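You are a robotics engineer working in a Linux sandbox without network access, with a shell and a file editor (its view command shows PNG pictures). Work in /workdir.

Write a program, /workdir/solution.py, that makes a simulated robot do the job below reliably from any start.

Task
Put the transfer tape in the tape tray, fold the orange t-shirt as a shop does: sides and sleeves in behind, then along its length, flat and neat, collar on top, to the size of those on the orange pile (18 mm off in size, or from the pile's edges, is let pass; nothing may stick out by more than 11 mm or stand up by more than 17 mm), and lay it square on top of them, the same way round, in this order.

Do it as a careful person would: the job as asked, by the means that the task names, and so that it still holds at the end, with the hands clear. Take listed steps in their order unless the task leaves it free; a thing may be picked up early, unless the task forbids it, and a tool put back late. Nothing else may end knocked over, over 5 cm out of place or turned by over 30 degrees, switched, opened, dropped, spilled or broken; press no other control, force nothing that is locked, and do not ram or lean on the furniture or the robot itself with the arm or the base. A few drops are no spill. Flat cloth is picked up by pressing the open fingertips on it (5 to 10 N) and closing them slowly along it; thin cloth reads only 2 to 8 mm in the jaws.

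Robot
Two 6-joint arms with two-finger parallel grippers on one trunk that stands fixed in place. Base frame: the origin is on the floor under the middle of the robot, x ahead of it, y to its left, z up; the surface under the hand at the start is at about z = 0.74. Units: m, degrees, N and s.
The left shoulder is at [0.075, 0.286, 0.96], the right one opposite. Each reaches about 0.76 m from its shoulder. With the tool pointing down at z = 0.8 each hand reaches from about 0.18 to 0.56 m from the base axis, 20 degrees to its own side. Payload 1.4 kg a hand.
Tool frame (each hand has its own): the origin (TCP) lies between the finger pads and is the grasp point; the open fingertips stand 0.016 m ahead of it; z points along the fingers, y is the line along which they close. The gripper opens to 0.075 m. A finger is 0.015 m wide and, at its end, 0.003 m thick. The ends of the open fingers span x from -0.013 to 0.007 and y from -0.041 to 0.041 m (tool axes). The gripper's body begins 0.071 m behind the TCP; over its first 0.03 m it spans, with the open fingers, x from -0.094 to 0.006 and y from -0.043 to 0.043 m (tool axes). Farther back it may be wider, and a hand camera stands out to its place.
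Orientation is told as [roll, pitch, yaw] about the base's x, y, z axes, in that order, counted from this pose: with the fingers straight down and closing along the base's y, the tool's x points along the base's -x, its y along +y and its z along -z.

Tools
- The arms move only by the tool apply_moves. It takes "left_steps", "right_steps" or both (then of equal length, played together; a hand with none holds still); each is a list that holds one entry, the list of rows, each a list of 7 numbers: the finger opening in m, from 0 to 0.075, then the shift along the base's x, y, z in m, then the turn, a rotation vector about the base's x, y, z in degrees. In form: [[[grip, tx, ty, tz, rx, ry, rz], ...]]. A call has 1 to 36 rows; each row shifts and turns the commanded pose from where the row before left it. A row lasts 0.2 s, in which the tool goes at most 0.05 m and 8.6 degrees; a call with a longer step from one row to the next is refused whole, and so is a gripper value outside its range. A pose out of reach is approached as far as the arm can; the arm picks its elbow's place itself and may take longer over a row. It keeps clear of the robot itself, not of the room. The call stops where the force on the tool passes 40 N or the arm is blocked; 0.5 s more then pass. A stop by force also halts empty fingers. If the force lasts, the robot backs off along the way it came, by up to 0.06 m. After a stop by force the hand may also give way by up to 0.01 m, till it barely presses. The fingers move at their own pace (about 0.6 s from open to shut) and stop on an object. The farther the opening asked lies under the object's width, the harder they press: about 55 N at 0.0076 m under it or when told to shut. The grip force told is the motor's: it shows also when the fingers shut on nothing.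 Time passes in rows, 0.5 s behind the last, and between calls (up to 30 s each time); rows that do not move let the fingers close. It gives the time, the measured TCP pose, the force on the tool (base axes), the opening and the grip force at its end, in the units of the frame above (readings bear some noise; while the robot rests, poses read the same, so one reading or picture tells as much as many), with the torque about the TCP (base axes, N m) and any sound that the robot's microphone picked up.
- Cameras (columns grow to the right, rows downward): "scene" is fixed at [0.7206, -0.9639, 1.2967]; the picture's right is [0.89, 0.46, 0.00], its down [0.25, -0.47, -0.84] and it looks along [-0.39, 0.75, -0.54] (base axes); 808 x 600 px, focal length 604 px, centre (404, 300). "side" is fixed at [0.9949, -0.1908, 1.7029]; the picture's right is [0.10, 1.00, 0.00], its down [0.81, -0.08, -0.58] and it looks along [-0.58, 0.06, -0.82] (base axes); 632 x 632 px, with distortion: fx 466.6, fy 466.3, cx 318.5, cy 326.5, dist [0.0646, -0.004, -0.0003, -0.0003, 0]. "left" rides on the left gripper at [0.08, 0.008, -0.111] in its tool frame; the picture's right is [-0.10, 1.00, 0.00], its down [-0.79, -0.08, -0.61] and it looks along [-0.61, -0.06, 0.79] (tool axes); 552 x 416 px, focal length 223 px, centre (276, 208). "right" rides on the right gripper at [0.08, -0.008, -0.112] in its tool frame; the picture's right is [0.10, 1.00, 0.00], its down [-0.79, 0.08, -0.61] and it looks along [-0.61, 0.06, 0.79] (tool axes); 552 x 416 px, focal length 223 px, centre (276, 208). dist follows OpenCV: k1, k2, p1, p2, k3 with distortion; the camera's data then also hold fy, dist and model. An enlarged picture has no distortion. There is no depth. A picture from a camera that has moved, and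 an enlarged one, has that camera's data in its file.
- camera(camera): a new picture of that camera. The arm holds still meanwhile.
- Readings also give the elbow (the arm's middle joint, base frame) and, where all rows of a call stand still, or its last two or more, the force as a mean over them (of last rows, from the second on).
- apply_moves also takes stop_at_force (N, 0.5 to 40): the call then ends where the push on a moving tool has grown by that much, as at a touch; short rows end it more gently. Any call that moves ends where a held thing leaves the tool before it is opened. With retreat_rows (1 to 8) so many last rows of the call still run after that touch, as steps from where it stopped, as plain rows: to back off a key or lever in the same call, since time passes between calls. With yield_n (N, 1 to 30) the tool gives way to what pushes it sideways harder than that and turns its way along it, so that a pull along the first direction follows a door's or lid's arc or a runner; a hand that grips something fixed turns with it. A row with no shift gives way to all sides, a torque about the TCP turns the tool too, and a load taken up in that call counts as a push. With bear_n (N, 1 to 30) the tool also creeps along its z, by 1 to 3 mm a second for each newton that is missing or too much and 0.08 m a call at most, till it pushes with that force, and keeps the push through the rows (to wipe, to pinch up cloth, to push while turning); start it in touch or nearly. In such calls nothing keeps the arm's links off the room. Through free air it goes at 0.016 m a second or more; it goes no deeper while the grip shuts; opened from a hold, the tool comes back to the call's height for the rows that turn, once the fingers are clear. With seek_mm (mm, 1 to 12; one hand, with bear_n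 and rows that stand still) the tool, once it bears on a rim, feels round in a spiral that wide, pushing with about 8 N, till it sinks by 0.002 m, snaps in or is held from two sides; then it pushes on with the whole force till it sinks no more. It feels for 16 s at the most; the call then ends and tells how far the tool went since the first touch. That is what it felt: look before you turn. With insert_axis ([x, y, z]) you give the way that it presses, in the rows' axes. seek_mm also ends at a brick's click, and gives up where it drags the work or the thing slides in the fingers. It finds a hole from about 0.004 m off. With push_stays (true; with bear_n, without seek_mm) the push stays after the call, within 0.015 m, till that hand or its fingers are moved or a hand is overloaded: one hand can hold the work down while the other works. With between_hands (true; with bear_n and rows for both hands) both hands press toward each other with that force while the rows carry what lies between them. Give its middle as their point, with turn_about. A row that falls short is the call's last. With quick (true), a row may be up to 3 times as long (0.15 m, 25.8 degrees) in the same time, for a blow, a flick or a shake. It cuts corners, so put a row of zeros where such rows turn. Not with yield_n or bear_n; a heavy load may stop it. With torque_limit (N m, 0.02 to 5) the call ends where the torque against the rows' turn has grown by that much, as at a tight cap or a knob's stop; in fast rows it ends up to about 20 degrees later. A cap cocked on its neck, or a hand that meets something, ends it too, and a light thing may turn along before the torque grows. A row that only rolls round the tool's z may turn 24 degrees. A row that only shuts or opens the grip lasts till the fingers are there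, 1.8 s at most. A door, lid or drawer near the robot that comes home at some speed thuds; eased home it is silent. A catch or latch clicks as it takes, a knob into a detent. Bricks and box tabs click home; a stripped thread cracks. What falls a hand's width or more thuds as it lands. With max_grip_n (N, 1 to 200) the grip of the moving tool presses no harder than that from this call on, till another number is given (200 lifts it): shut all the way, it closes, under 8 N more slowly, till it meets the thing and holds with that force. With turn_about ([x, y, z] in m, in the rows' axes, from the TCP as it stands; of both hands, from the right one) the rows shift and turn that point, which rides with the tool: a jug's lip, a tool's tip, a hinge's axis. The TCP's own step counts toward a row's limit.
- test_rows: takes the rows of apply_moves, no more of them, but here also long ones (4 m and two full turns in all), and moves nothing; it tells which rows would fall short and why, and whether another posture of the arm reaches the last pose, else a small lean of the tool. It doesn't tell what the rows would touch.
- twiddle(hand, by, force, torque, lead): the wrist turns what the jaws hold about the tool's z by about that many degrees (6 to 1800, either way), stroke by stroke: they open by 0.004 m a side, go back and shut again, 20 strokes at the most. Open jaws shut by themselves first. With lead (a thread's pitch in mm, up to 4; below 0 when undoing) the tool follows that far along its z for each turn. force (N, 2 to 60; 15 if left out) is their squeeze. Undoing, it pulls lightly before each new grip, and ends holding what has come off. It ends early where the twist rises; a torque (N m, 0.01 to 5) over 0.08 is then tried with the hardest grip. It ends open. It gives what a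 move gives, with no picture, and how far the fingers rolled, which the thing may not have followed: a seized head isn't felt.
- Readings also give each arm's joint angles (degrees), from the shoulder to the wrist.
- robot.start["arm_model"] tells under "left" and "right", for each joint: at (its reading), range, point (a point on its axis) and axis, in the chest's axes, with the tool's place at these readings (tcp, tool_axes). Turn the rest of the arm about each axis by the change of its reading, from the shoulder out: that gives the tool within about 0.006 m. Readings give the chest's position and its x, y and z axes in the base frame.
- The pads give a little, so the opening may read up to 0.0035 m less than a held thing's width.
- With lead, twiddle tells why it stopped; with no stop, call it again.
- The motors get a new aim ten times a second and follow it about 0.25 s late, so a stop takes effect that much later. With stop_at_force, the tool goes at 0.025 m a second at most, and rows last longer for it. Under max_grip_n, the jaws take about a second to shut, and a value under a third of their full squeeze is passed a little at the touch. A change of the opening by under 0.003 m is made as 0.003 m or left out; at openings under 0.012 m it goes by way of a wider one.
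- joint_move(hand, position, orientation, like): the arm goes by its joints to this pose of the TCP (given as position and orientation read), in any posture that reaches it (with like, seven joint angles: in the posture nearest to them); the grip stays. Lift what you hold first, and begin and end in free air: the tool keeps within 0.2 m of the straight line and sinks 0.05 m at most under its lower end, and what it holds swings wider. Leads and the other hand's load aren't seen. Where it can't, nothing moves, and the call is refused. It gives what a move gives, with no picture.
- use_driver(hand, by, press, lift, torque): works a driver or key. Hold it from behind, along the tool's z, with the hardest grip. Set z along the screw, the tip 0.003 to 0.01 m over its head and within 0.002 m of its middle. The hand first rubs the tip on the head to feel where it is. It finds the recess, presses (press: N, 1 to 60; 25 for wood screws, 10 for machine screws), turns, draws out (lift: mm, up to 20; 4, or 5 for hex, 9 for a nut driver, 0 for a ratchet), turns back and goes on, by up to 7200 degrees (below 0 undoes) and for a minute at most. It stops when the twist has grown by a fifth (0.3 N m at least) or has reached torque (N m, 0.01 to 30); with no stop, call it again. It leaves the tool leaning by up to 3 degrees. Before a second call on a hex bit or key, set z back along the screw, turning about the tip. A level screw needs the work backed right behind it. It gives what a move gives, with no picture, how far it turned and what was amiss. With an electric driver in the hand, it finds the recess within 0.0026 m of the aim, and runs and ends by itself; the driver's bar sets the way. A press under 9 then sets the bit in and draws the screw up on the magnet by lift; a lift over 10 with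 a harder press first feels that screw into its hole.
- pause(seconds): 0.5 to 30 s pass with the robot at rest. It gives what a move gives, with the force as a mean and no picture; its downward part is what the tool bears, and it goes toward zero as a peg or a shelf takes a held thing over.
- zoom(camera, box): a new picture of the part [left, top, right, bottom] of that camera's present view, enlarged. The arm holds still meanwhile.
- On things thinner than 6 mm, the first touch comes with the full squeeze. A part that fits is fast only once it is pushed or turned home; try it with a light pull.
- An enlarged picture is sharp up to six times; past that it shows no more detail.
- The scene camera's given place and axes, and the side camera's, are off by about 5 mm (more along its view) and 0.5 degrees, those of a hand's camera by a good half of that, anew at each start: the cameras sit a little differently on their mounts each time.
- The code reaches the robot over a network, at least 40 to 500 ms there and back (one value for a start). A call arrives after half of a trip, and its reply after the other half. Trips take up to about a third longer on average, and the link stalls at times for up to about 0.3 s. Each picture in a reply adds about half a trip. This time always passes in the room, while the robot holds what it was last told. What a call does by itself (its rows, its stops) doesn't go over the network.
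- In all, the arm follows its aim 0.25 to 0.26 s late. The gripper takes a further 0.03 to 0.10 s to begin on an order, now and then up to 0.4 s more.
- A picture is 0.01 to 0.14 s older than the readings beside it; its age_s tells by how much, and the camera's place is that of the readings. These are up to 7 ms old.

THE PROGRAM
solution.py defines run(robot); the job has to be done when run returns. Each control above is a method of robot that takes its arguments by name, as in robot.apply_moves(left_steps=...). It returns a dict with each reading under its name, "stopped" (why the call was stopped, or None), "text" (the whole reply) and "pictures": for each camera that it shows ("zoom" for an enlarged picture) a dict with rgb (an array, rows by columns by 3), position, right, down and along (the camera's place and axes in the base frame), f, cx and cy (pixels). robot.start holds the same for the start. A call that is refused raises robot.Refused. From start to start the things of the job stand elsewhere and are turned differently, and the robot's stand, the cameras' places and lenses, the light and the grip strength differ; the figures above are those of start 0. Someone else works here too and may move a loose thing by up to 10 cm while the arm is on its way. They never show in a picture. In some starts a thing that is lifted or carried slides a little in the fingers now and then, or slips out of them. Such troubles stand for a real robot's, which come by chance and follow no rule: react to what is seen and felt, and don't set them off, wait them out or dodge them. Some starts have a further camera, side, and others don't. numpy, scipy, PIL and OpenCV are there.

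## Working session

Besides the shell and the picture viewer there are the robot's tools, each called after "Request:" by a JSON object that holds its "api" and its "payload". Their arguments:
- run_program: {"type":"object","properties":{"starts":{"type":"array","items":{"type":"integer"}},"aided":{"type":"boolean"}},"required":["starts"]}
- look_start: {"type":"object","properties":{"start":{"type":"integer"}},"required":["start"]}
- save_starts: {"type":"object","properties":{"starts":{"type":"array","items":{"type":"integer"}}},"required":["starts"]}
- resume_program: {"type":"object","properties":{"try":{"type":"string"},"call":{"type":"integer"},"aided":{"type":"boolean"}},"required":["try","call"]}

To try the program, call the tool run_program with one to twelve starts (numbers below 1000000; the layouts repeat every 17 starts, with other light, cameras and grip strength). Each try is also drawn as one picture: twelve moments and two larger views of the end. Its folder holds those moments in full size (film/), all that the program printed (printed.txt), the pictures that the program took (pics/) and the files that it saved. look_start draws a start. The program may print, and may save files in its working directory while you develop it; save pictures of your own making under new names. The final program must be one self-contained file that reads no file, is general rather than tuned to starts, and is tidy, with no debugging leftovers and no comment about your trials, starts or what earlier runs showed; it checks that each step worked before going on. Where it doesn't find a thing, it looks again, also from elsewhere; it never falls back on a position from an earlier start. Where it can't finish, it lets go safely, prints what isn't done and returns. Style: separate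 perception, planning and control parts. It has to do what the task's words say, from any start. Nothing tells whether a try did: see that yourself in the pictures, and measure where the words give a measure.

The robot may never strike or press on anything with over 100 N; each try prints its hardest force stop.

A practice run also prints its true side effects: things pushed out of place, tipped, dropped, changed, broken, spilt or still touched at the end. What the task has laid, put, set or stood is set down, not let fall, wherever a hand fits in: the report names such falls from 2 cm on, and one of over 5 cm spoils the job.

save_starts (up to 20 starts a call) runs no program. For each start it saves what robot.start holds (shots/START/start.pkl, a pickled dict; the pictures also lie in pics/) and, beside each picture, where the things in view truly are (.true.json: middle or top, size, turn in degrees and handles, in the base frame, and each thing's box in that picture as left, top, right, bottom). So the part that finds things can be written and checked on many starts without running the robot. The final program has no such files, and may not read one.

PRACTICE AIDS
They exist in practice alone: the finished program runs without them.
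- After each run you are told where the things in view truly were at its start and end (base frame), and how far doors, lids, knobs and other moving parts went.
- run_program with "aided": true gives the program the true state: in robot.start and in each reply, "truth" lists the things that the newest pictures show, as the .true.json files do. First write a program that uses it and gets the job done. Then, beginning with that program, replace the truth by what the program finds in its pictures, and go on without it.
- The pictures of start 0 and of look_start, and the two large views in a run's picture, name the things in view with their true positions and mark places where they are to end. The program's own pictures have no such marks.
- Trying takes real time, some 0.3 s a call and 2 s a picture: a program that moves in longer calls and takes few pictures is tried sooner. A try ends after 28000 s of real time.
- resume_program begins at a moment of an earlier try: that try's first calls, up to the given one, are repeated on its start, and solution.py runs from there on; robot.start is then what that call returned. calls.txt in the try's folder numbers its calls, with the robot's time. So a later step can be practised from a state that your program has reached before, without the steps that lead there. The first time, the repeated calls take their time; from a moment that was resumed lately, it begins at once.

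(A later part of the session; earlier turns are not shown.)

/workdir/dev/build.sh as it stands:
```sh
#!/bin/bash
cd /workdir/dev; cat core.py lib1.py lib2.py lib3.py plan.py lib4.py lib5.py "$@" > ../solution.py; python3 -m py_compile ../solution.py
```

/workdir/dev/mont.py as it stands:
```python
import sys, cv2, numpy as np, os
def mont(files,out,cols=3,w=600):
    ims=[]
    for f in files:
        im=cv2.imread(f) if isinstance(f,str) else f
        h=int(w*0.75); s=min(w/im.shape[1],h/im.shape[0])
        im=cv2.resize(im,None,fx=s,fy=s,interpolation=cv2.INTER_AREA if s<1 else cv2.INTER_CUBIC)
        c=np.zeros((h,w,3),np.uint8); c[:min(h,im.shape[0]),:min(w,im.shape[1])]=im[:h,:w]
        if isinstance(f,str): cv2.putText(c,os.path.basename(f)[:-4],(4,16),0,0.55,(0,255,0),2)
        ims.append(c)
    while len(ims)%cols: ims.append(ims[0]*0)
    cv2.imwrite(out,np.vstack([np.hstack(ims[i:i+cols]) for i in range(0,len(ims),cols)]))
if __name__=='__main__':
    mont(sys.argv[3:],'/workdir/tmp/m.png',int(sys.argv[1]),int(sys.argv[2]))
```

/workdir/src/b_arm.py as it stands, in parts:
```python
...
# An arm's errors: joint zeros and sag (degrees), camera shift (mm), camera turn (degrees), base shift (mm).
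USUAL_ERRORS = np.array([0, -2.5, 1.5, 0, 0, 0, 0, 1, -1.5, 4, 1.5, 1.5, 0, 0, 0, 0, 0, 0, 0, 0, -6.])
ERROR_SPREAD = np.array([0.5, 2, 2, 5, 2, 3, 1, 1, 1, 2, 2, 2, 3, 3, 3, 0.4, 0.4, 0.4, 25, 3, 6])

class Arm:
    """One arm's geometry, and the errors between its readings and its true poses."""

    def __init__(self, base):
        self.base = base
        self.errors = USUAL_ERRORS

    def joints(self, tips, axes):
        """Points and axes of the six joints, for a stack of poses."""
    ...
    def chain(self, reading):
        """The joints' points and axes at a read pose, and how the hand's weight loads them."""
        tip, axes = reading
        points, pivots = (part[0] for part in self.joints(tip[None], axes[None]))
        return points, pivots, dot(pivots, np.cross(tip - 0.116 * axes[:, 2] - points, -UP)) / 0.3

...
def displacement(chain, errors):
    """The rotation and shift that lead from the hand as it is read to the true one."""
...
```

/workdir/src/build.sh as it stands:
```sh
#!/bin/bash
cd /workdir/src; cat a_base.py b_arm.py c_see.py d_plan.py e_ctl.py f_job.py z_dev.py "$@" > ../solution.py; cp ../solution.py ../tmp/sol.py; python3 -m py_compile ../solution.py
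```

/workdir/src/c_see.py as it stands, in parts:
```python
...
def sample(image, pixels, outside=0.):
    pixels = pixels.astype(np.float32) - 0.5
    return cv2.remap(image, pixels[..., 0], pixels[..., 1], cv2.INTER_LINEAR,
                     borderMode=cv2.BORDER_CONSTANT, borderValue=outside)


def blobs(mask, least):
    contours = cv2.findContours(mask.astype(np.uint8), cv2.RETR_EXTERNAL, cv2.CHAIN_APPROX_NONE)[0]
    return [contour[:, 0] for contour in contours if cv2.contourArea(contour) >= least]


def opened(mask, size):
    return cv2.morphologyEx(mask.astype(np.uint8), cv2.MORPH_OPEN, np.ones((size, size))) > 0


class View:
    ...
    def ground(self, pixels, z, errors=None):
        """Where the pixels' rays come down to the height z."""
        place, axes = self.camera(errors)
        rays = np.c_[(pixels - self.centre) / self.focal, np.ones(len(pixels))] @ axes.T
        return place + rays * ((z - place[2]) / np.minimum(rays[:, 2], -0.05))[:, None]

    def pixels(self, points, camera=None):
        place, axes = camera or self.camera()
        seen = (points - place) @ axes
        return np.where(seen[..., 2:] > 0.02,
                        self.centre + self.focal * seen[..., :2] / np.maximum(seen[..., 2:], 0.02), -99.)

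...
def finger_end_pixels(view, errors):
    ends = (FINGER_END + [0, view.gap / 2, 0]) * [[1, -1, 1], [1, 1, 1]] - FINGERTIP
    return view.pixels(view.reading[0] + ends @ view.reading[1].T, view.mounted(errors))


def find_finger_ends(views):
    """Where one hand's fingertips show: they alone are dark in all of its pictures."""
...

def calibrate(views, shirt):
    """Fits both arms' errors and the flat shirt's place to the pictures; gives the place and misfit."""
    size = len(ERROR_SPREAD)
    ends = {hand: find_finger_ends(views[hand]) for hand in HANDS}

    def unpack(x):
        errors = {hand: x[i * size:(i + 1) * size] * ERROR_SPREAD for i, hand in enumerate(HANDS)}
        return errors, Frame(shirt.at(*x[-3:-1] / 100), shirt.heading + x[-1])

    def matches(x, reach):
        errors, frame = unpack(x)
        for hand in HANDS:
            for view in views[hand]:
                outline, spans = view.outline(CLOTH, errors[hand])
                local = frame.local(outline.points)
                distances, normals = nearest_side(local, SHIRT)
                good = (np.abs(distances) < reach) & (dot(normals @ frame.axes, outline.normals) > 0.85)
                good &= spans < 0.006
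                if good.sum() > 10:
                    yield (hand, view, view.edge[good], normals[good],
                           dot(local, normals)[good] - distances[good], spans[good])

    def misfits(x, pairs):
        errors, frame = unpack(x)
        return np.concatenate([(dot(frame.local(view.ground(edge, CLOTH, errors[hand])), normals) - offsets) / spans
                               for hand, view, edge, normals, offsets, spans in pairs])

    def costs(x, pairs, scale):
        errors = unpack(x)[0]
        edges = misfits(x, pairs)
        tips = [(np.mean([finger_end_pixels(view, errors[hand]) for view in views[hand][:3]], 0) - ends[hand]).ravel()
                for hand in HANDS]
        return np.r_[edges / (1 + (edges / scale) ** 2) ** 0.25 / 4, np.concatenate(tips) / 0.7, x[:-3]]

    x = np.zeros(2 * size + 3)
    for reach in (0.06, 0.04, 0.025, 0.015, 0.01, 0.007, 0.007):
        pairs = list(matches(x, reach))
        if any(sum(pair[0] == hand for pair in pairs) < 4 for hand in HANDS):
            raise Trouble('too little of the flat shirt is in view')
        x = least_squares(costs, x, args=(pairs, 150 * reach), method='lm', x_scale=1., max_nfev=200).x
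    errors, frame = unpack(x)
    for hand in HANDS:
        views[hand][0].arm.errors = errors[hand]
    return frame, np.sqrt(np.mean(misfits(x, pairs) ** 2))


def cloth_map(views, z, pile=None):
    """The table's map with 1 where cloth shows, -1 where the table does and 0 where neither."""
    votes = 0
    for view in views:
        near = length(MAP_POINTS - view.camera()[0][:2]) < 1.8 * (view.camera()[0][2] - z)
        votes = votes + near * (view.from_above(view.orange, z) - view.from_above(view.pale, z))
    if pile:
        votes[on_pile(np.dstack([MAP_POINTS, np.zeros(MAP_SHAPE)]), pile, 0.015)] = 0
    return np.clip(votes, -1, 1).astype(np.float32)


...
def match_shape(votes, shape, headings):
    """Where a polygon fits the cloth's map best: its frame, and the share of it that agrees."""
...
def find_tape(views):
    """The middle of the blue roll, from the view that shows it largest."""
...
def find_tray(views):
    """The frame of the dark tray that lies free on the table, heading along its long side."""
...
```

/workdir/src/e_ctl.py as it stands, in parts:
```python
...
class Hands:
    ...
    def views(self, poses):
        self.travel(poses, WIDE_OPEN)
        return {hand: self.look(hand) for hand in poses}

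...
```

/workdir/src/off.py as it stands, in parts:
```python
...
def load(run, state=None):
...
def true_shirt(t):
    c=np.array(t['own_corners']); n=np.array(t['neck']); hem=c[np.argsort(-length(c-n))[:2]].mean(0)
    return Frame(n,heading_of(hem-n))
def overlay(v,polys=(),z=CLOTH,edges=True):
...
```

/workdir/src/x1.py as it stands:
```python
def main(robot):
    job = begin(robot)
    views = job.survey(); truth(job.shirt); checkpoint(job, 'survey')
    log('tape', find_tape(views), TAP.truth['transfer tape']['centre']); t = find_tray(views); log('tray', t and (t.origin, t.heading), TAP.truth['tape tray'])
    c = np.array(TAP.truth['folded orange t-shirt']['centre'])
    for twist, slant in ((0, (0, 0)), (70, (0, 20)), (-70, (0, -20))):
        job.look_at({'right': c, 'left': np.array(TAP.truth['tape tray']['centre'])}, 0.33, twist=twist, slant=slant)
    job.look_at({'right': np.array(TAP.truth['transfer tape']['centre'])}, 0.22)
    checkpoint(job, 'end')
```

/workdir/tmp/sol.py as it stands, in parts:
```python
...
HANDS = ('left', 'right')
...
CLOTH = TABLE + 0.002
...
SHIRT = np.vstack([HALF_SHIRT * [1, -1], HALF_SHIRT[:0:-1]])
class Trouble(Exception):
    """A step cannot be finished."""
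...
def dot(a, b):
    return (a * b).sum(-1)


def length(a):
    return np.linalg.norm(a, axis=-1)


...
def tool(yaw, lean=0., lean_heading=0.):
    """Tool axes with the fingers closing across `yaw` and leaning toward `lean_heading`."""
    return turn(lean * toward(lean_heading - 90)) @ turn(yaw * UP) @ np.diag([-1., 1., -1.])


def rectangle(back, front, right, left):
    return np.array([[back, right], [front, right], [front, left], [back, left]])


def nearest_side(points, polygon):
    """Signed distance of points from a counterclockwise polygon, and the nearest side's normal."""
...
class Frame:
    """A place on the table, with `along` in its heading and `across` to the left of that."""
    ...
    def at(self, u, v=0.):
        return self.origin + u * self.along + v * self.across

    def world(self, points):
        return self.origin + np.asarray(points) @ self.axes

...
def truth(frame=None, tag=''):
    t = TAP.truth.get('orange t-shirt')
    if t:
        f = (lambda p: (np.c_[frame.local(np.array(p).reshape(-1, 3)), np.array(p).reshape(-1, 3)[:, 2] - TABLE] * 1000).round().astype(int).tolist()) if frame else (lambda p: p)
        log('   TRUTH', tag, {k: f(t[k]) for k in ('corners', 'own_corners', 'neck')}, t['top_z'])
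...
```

```bash
cd /workdir/src; python3 - <<'EOF'
s=open('b_arm.py').read()
i=s.index("USUAL_ERRORS ="); j=s.index("class Arm:")
s=s[:i]+'''USUAL_ERRORS = np.array([0, -2.7, 1.8, 0, 0, 0, 0, 1.2, -2, 5.5, 2, 5, 0, -2, 1.5, 0, 0, 0, 0, 0, -6.])
ERROR_SPREAD = np.array([0.5, 1.5, 1.5, 5, 2, 3, 1, 1, 1, 2, 2, 3, 3, 3, 3, 0.4, 0.4, 0.4, 25, 3, 5])


'''+s[j:]
open('b_arm.py','w').write(s)
s=open('c_see.py').read()
i=s.index("def calibrate"); j=s.index("def cloth_map")
s=s[:i]+'''def calibrate(views, shirt):
    """Fits both arms' errors and the flat shirt's place to the pictures; gives the place and misfit."""
    size = len(ERROR_SPREAD)
    arms = {hand: views[hand][0].arm for hand in HANDS}
    ends = {hand: find_finger_ends(views[hand]) for hand in HANDS}
    homes = {hand: arm.base + [0.29, 0, -0.12] for hand, arm in arms.items()}
    home_chains = {hand: arm.chain((homes[hand], tool(0))) for hand, arm in arms.items()}

    def unpack(x):
        errors = {hand: USUAL_ERRORS + x[i * size:(i + 1) * size] * ERROR_SPREAD for i, hand in enumerate(HANDS)}
        return errors, Frame(shirt.at(*x[-3:-1] / 100), shirt.heading + x[-1])

    def matches(x, reach):
        errors, frame = unpack(x)
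        for hand in HANDS:
            for view in views[hand]:
                outline, spans = view.outline(CLOTH, errors[hand])
                local = frame.local(outline.points)
                distances, normals = nearest_side(local, SHIRT)
                good = (np.abs(distances) < reach) & (dot(normals @ frame.axes, outline.normals) > 0.85)
                good &= spans < 0.006
                if good.sum() > 10:
                    yield (hand, view, view.edge[good], normals[good],
                           dot(local, normals)[good] - distances[good], spans[good])

    def misfits(x, pairs):
        errors, frame = unpack(x)
        return [(dot(frame.local(view.ground(edge, CLOTH, errors[hand])), normals) - offsets) / spans
                for hand, view, edge, normals, offsets, spans in pairs]

    def costs(x, pairs, scale):
        errors, edges = unpack(x)[0], np.concatenate(misfits(x, pairs))
        parts = [np.sign(edges) * scale * np.sqrt(np.log1p((edges / scale) ** 2)) / 4, x[:-3]]
        for hand in HANDS:
            rotation, shift = displacement(home_chains[hand], errors[hand])
            parts.append((rotation @ homes[hand] + shift - homes[hand]) / 0.002)
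            parts.append((finger_end_pixels(views[hand][0], errors[hand]) - ends[hand]).ravel() / 0.7)
        return np.concatenate(parts)

    x = np.zeros(2 * size + 3)
    for reach in (0.08, 0.05, 0.03, 0.018, 0.01, 0.007, 0.007):
        pairs = list(matches(x, reach))
        if any(sum(pair[0] == hand for pair in pairs) < 4 for hand in HANDS):
            raise Trouble('too little of the flat shirt is in view')
        x = least_squares(costs, x, args=(pairs, 250 * reach), method='lm', x_scale=1., ftol=1e-3, max_nfev=400).x
    errors, frame = unpack(x)
    for hand in HANDS:
        arms[hand].errors = errors[hand]
    return frame, [np.sqrt(np.mean(misfit ** 2)) for misfit in misfits(x, pairs)]


'''+s[j:]
open('c_see.py','w').write(s)
EOF
./build.sh x1.py; cat > ../tmp/t1.py <<'EOF'
import sys; sys.path.insert(0,'/workdir/src')
from off import *
np.set_printoptions(precision=1,linewidth=250)
for run in sorted(glob.glob('/workdir/runs/022_*')):
    run=run.split('/')[-1]; arms,views=load(run); t0=time.time(); tr=views[-1].truth
    V={h:[v for v in views[:18] if v.hand==h] for h in HANDS}
    shirt,ag=match_shape(cloth_map(V['left'][:2]+V['right'][:2],CLOTH),SHIRT,range(-180,180,4))
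    fr,mis=calibrate(V,shirt); T=true_shirt(tr['orange t-shirt'])
    tape=find_tape(views); tray=find_tray(views)
    print(run,'%.1fs'%(time.time()-t0),'shirt',(fr.origin-T.origin)[:2]*1000,'%.2f'%(fr.heading-T.heading),'tape',(tape-tr['transfer tape']['centre'])[:2]*1000,'tray',(tray.origin-tr['tape tray']['centre'])[:2]*1000,np.array(mis))
    pickle.dump(dict(errors={h:a.errors for h,a in arms.items()}),open(f'/workdir/runs/{run}/state_new.pkl','wb'))
EOF
cd ../tmp; OMP_NUM_THREADS=1 python3 t1.py
```

```text
022_start102 2.0s shirt [-1.6  0.6] -0.07 tape [-2.3 -0.3] tray [-2.  2.] [0.3 0.7 0.3 0.8 0.9 0.8 1.2 0.7 0.8 0.5 0.6 0.4 0.7 0.8 0.8 1.  0.7 1. ]
022_start104 2.2s shirt [-0.9 -0.7] 0.09 tape [ 2.2 -1.9] tray [-2.  4.] [0.5 0.8 0.6 1.  0.9 0.9 1.2 0.7 0.9 0.6 0.7 0.4 0.5 0.6 0.6 0.7 0.7 0.9]
022_start106 2.0s shirt [-1.4  0.9] -0.21 tape [0.2 1. ] tray [ 0. -2.] [0.5 0.7 0.4 0.7 0.9 0.9 1.  0.7 0.8 0.5 0.7 0.3 0.8 0.5 0.7 0.9 0.7 0.9]
022_start107 1.9s shirt [-1.4 -0.7] 0.11 tape [-1.6  0.7] tray [-2.  0.] [0.3 0.6 0.2 0.8 0.7 0.9 1.1 0.8 1.  0.7 0.7 0.7 1.2 0.7 1.1 0.9 0.7 0.8]
022_start108 2.0s shirt [-0.6  0.7] -0.06 tape [-2.4  0.6] tray [-2.  2.] [0.4 0.7 0.3 0.7 0.9 0.8 0.8 0.9 0.9 0.3 0.7 0.4 0.8 0.7 0.9 0.7 0.7 0.9]
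022_start110 2.1s shirt [-1.2 -0.7] 0.16 tape [ 2.1 -2.2] tray [-8.  0.] [0.5 0.7 0.4 0.8 0.7 0.8 0.7 0.7 0.9 0.6 0.7 0.2 1.  1.1 0.7 0.9 0.8 0.7]
022_start111 2.1s shirt [-0.1 -0.1] 0.01 tape [1.  1.5] tray [-2. -4.] [0.7 0.7 0.2 0.8 0.9 0.8 0.8 0.6 1.  0.6 0.6 0.5 0.4 1.1 0.9 1.2 0.8 0.8]
022_start112 2.6s shirt [-0.6 -2. ] 0.20 tape [ 2.  -0.4] tray [-2.  0.] [0.4 0.7 0.3 0.5 0.9 0.7 0.8 0.7 0.8 0.6 0.7 1.  2.3 4.1 1.2 1.1 0.9 1.4]
022_start113 1.8s shirt [-1.4  1.2] -0.07 tape [2.3 1.7] tray [-2. -4.] [0.5 0.7 0.5 0.8 0.8 0.8 0.8 0.8 0.9 0.6 0.9 0.8 0.9 1.2 0.8 0.9 0.8 1.2]
022_start114 1.7s shirt [-1.   0.3] -0.02 tape [-1.7  0.7] tray [-4. -2.] [0.5 0.9 0.2 1.4 0.9 0.7 1.  0.8 1.1 0.3 0.6 0.4 0.6 0.8 0.7 0.8 0.8 0.9]
022_start115 2.0s shirt [-0.2 -0.4] -0.06 tape [0.6 0.5] tray [-4. -2.] [0.4 0.8 0.3 1.3 1.  1.  0.8 0.9 0.8 0.5 0.7 0.2 0.4 0.7 0.8 1.  0.7 0.7]
022_start116 2.0s shirt [-1.3 -1. ] 0.16 tape [-1.6 -1.4] tray [-6. -4.] [0.5 0.7 0.3 0.6 0.8 0.8 0.8 0.7 1.  0.5 0.7 0.4 0.8 0.8 0.7 0.9 0.7 0.8]
```

```bash
cd /workdir/tmp; cat > t2.py <<'EOF'
import sys; sys.path.insert(0,'/workdir/src')
from off import *
ims=[]
for run in ('022_start102','022_start108','022_start116','022_start111'):
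    arms,views=load(run,'new'); t=views[-1].truth['folded orange t-shirt']; print(t)
    R=[v for v in views if v.hand=='right']
    for v in [R[0]]+R[9:12]:
        f=Frame(t['centre'],t['yaw']+90) if 'yaw' in t else None
        P=f.world(rectangle(-.122,.122,-.1075,.1075)); P[:,2]=0.781
        ims.append(overlay(v,[P],edges=False))
cv2.imwrite('m.png',np.vstack([np.hstack(ims[i:i+4]) for i in range(0,16,4)]))
EOF
python3 t2.py
```

```text
{'name': 'folded orange t-shirt', 'centre': [0.277, -0.566, 0.771], 'size': [0.215, 0.244, 0.021], 'yaw': -91.0, 'tilt': 0, 'foot_top_z': [0.761, 0.781]}
{'name': 'folded orange t-shirt', 'centre': [0.391, -0.541, 0.771], 'size': [0.215, 0.244, 0.021], 'yaw': -69.0, 'tilt': 0, 'foot_top_z': [0.761, 0.781]}
{'name': 'folded orange t-shirt', 'centre': [0.313, -0.324, 0.771], 'size': [0.215, 0.244, 0.021], 'yaw': -67.0, 'tilt': 0, 'foot_top_z': [0.761, 0.781]}
{'name': 'folded orange t-shirt', 'centre': [0.347, -0.329, 0.771], 'size': [0.215, 0.244, 0.021], 'yaw': -95.0, 'tilt': 0, 'foot_top_z': [0.761, 0.781]}
```

View /workdir/tmp/m.png

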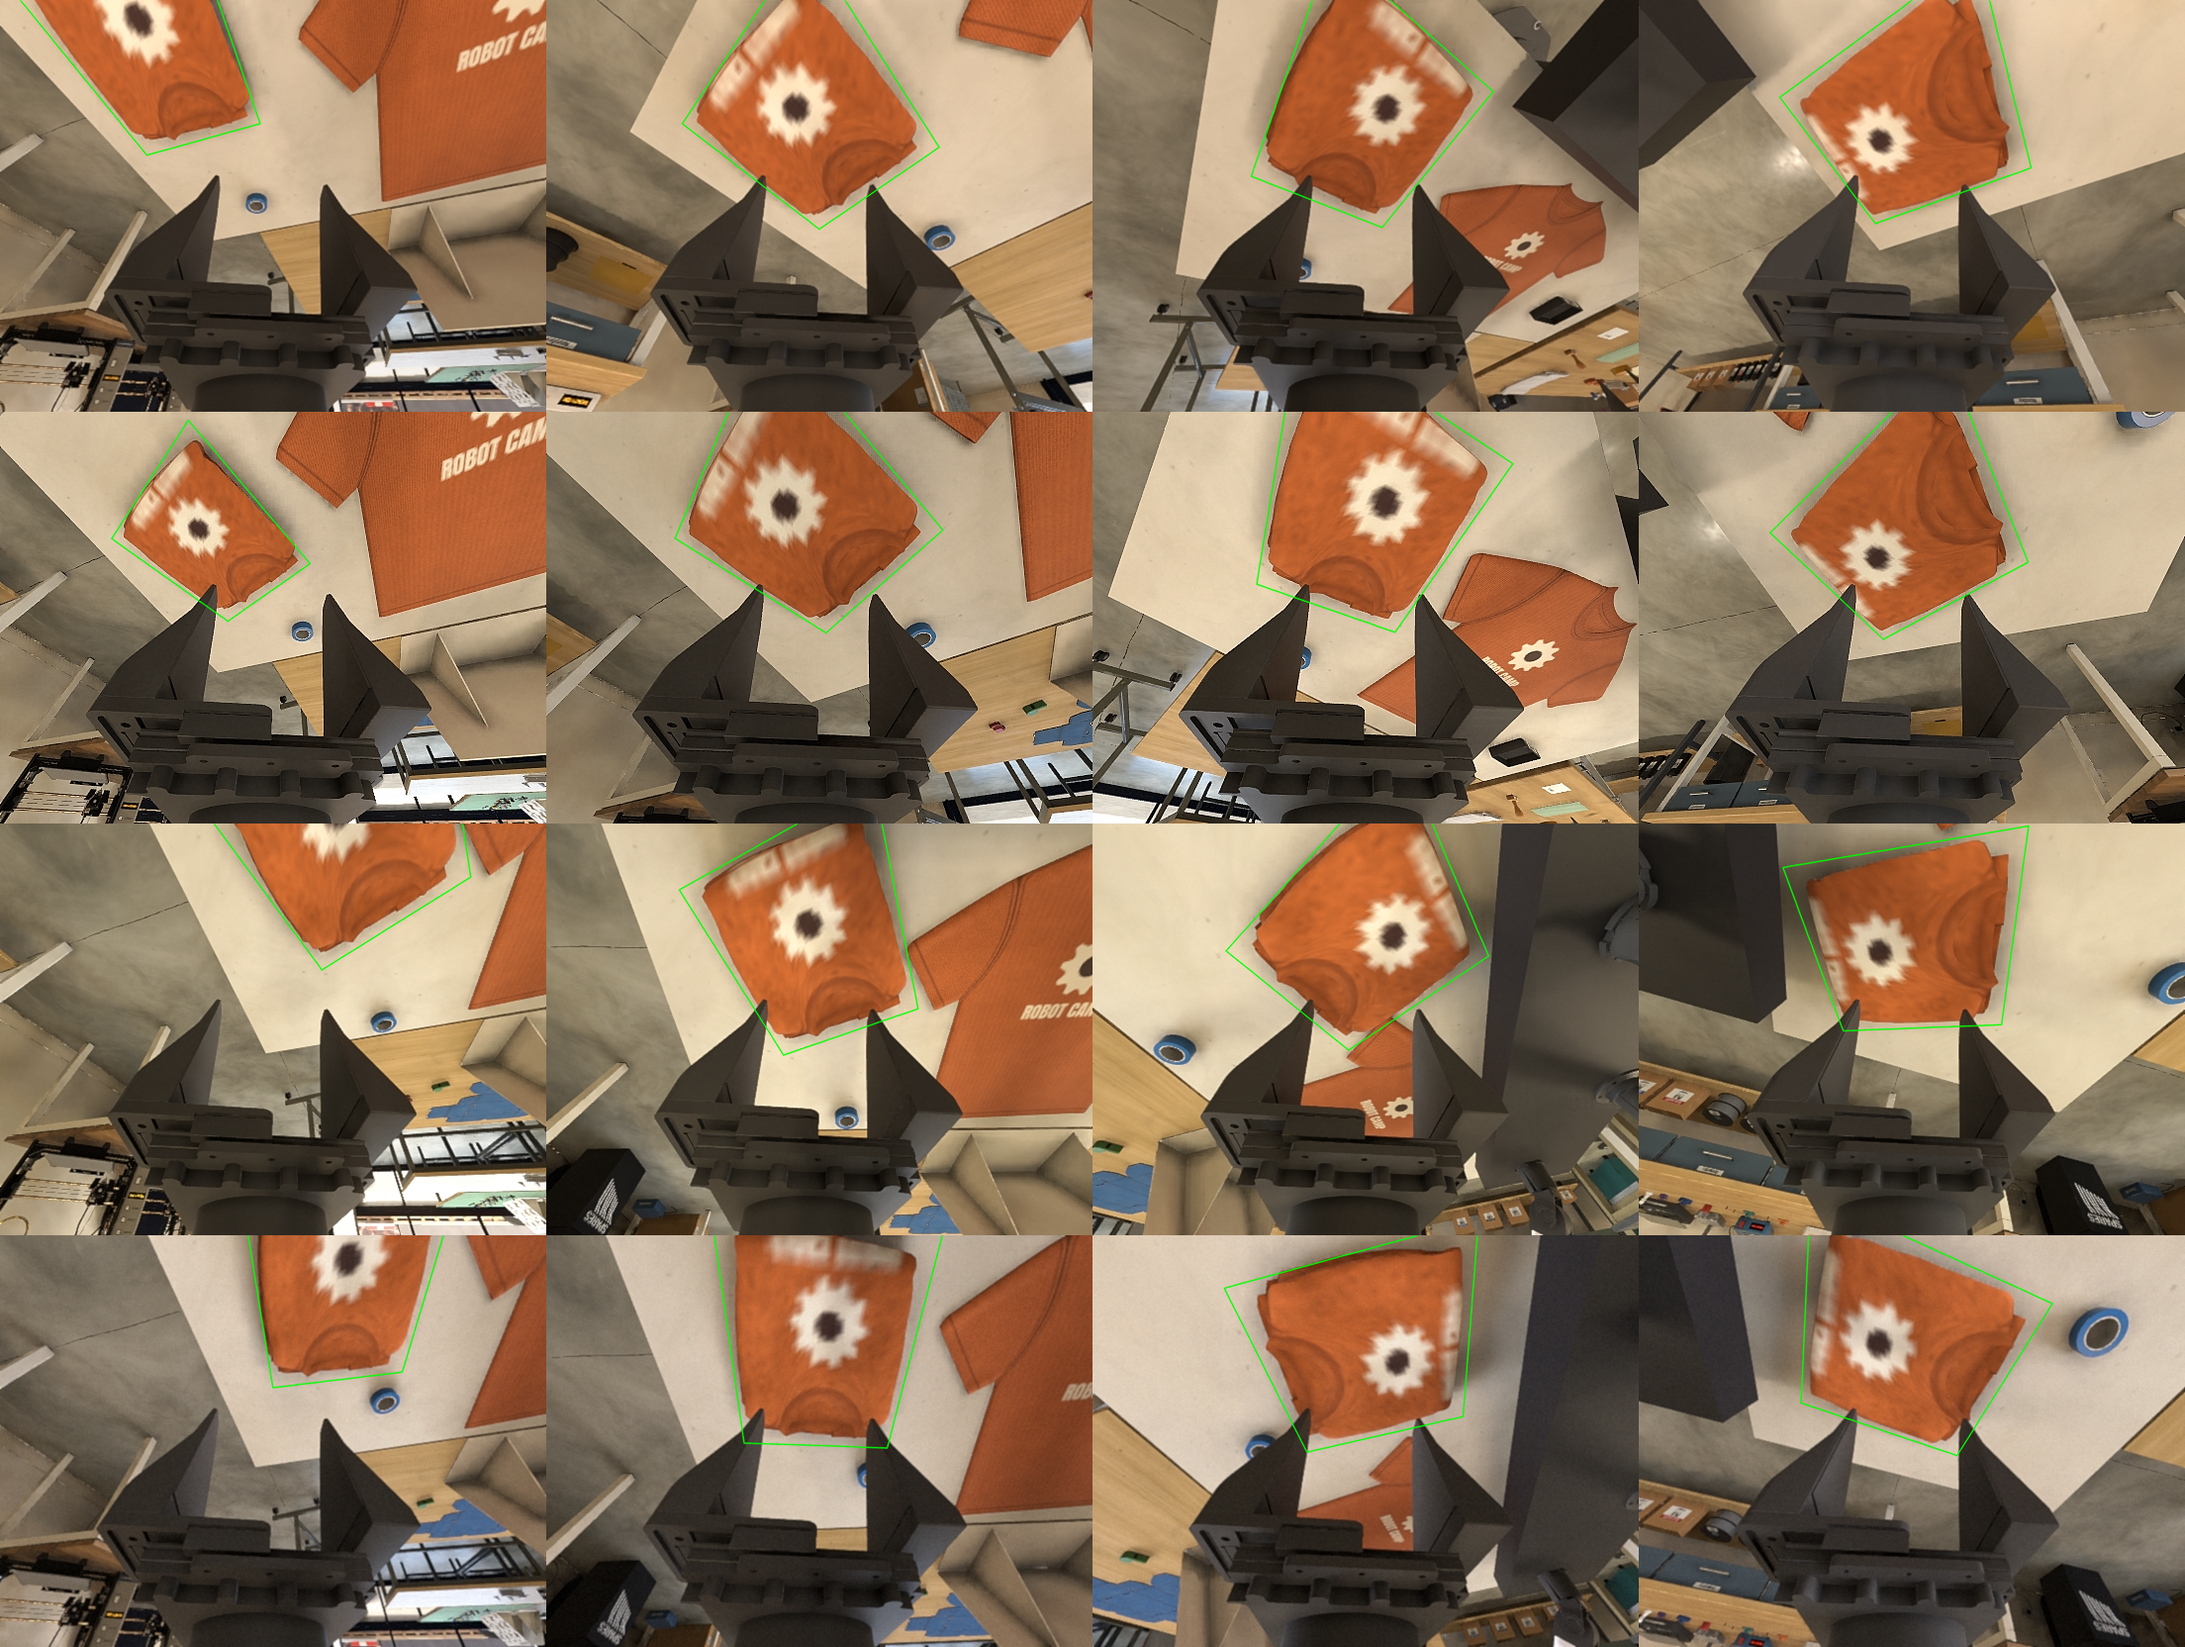

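```bash
cd /workdir/tmp; cat > t2.py <<'EOF'
import sys; sys.path.insert(0,'/workdir/src')
from off import *
np.set_printoptions(precision=1,linewidth=250)
ims=[]
def hub(view,near):
    found=[]
    cs,hi=cv2.findContours((~view.orange & (view.green>0.3*np.percentile(view.red,90))).astype(np.uint8),cv2.RETR_CCOMP,cv2.CHAIN_APPROX_NONE)
    for c,h in zip(cs,hi[0]):
        if h[3]>=0 and cv2.contourArea(c)>40:
            m=cv2.moments(c); p=np.array([[m['m10'],m['m01']]])/m['m00']+0.5
            if view.dark[int(p[0,1]),int(p[0,0])]: found.append((length(view.ground(p,0.78)[0,:2]-near[:2]),p))
    return min(found,key=lambda x:x[0])[1]
for run in sorted(glob.glob('/workdir/runs/022_*')):
    run=run.split('/')[-1]
    arms,views=load(run,'new'); t=views[-1].truth['folded orange t-shirt']
    R=[v for v in views if v.hand=='right'][9:12]; f=Frame(t['centre'],t['yaw']+90)
    hs=[hub(v,f.origin) for v in R]
    zs=np.arange(0.76,0.8,0.0005); sp=[np.std([v.ground(h,z)[0] for v,h in zip(R,hs)],0).sum() for z in zs]; z=zs[np.argmin(sp)]
    g=np.mean([v.ground(h,0.779)[0] for v,h in zip(R,hs)],0)
    G=np.dstack(np.meshgrid(np.arange(-.16,.16,.0007),np.arange(-.16,.16,.0007),indexing='ij')); P=f.world(G); P[...,2]=0.772
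    m=np.min([np.where(sample(np.ones(v.red.shape,np.float32),v.pixels(P))>0.99,1-sample(v.pale.astype(np.float32),v.pixels(P)),1) for v in R],0)>0.5
    b=max(blobs(opened(m,3),100),key=len); M=cv2.fillPoly(np.zeros(m.shape,np.uint8),[b],1); b=max(blobs(opened(M,31),100),key=len); c,s,a=cv2.minAreaRect(b)
    print(run,'z %.4f'%z,'spread %.1f'%(1000*min(sp)),'gear',f.local(g)*1000,'rect',np.array(c)[::-1]*.7-160,np.array(s)*.7,round((a+45)%90-45,1))
    P[...,2]=0.776
    im=sample(R[0].rgb[:,:,::-1].copy(),R[0].pixels(P)); cv2.polylines(im,[((rectangle(-.122,.122,-.1075,.1075)[:,::-1]+.16)/.0007).astype(np.int32)],True,(0,255,0),1); cv2.polylines(im,[b],True,(255,0,0),1); ims.append(im)
cv2.imwrite('m.png',np.vstack([np.hstack(ims[i:i+4]) for i in range(0,12,4)]))
EOF
python3 t2.py
```

```text
022_start102 z 0.7775 spread 1.4 gear [-39.9   6.9] rect [-4.9 -2.1] [210.1 227.6] 1.3
022_start104 z 0.7740 spread 0.3 gear [-37.    6.3] rect [-2.2 -1.5] [227.5 207.9] 0.0
022_start106 z 0.7780 spread 0.7 gear [-40.5   6.1] rect [-5.7 -1.4] [212.3 224.7] 3.1
022_start107 z 0.7730 spread 0.8 gear [-37.8   7. ] rect [-3.3 -0.3] [209.2 225.4] 1.8
022_start108 z 0.7755 spread 0.5 gear [-38.5   8.5] rect [-3.7  0.8] [210.7 226.4] 1.6
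022_start110 z 0.7710 spread 0.6 gear [-35.9   5.8] rect [-1.1 -1.1] [224.  205.8] 0.0
022_start111 z 0.7720 spread 0.5 gear [-36.4   6.5] rect [-0.6  0.1] [207.6 219.3] 2.7
022_start112 z 0.7730 spread 1.5 gear [-33.9   4. ] rect [ 1.1 -3.7] [210.3 222.9] 2.5
022_start113 z 0.7750 spread 0.5 gear [-39.5   7.4] rect [-2.9  1.2] [209.4 222. ] 3.0
022_start114 z 0.7760 spread 0.6 gear [-38.9   4.7] rect [ 4.1 -2.5] [212.6 211.7] 2.1
022_start115 z 0.7765 spread 1.2 gear [-38.5   5.5] rect [-3.8 -2.7] [210.4 228. ] 1.5
022_start116 z 0.7725 spread 1.1 gear [-37.5   7.8] rect [-24.6  28.3] [263.2 270.9] 0.0
```

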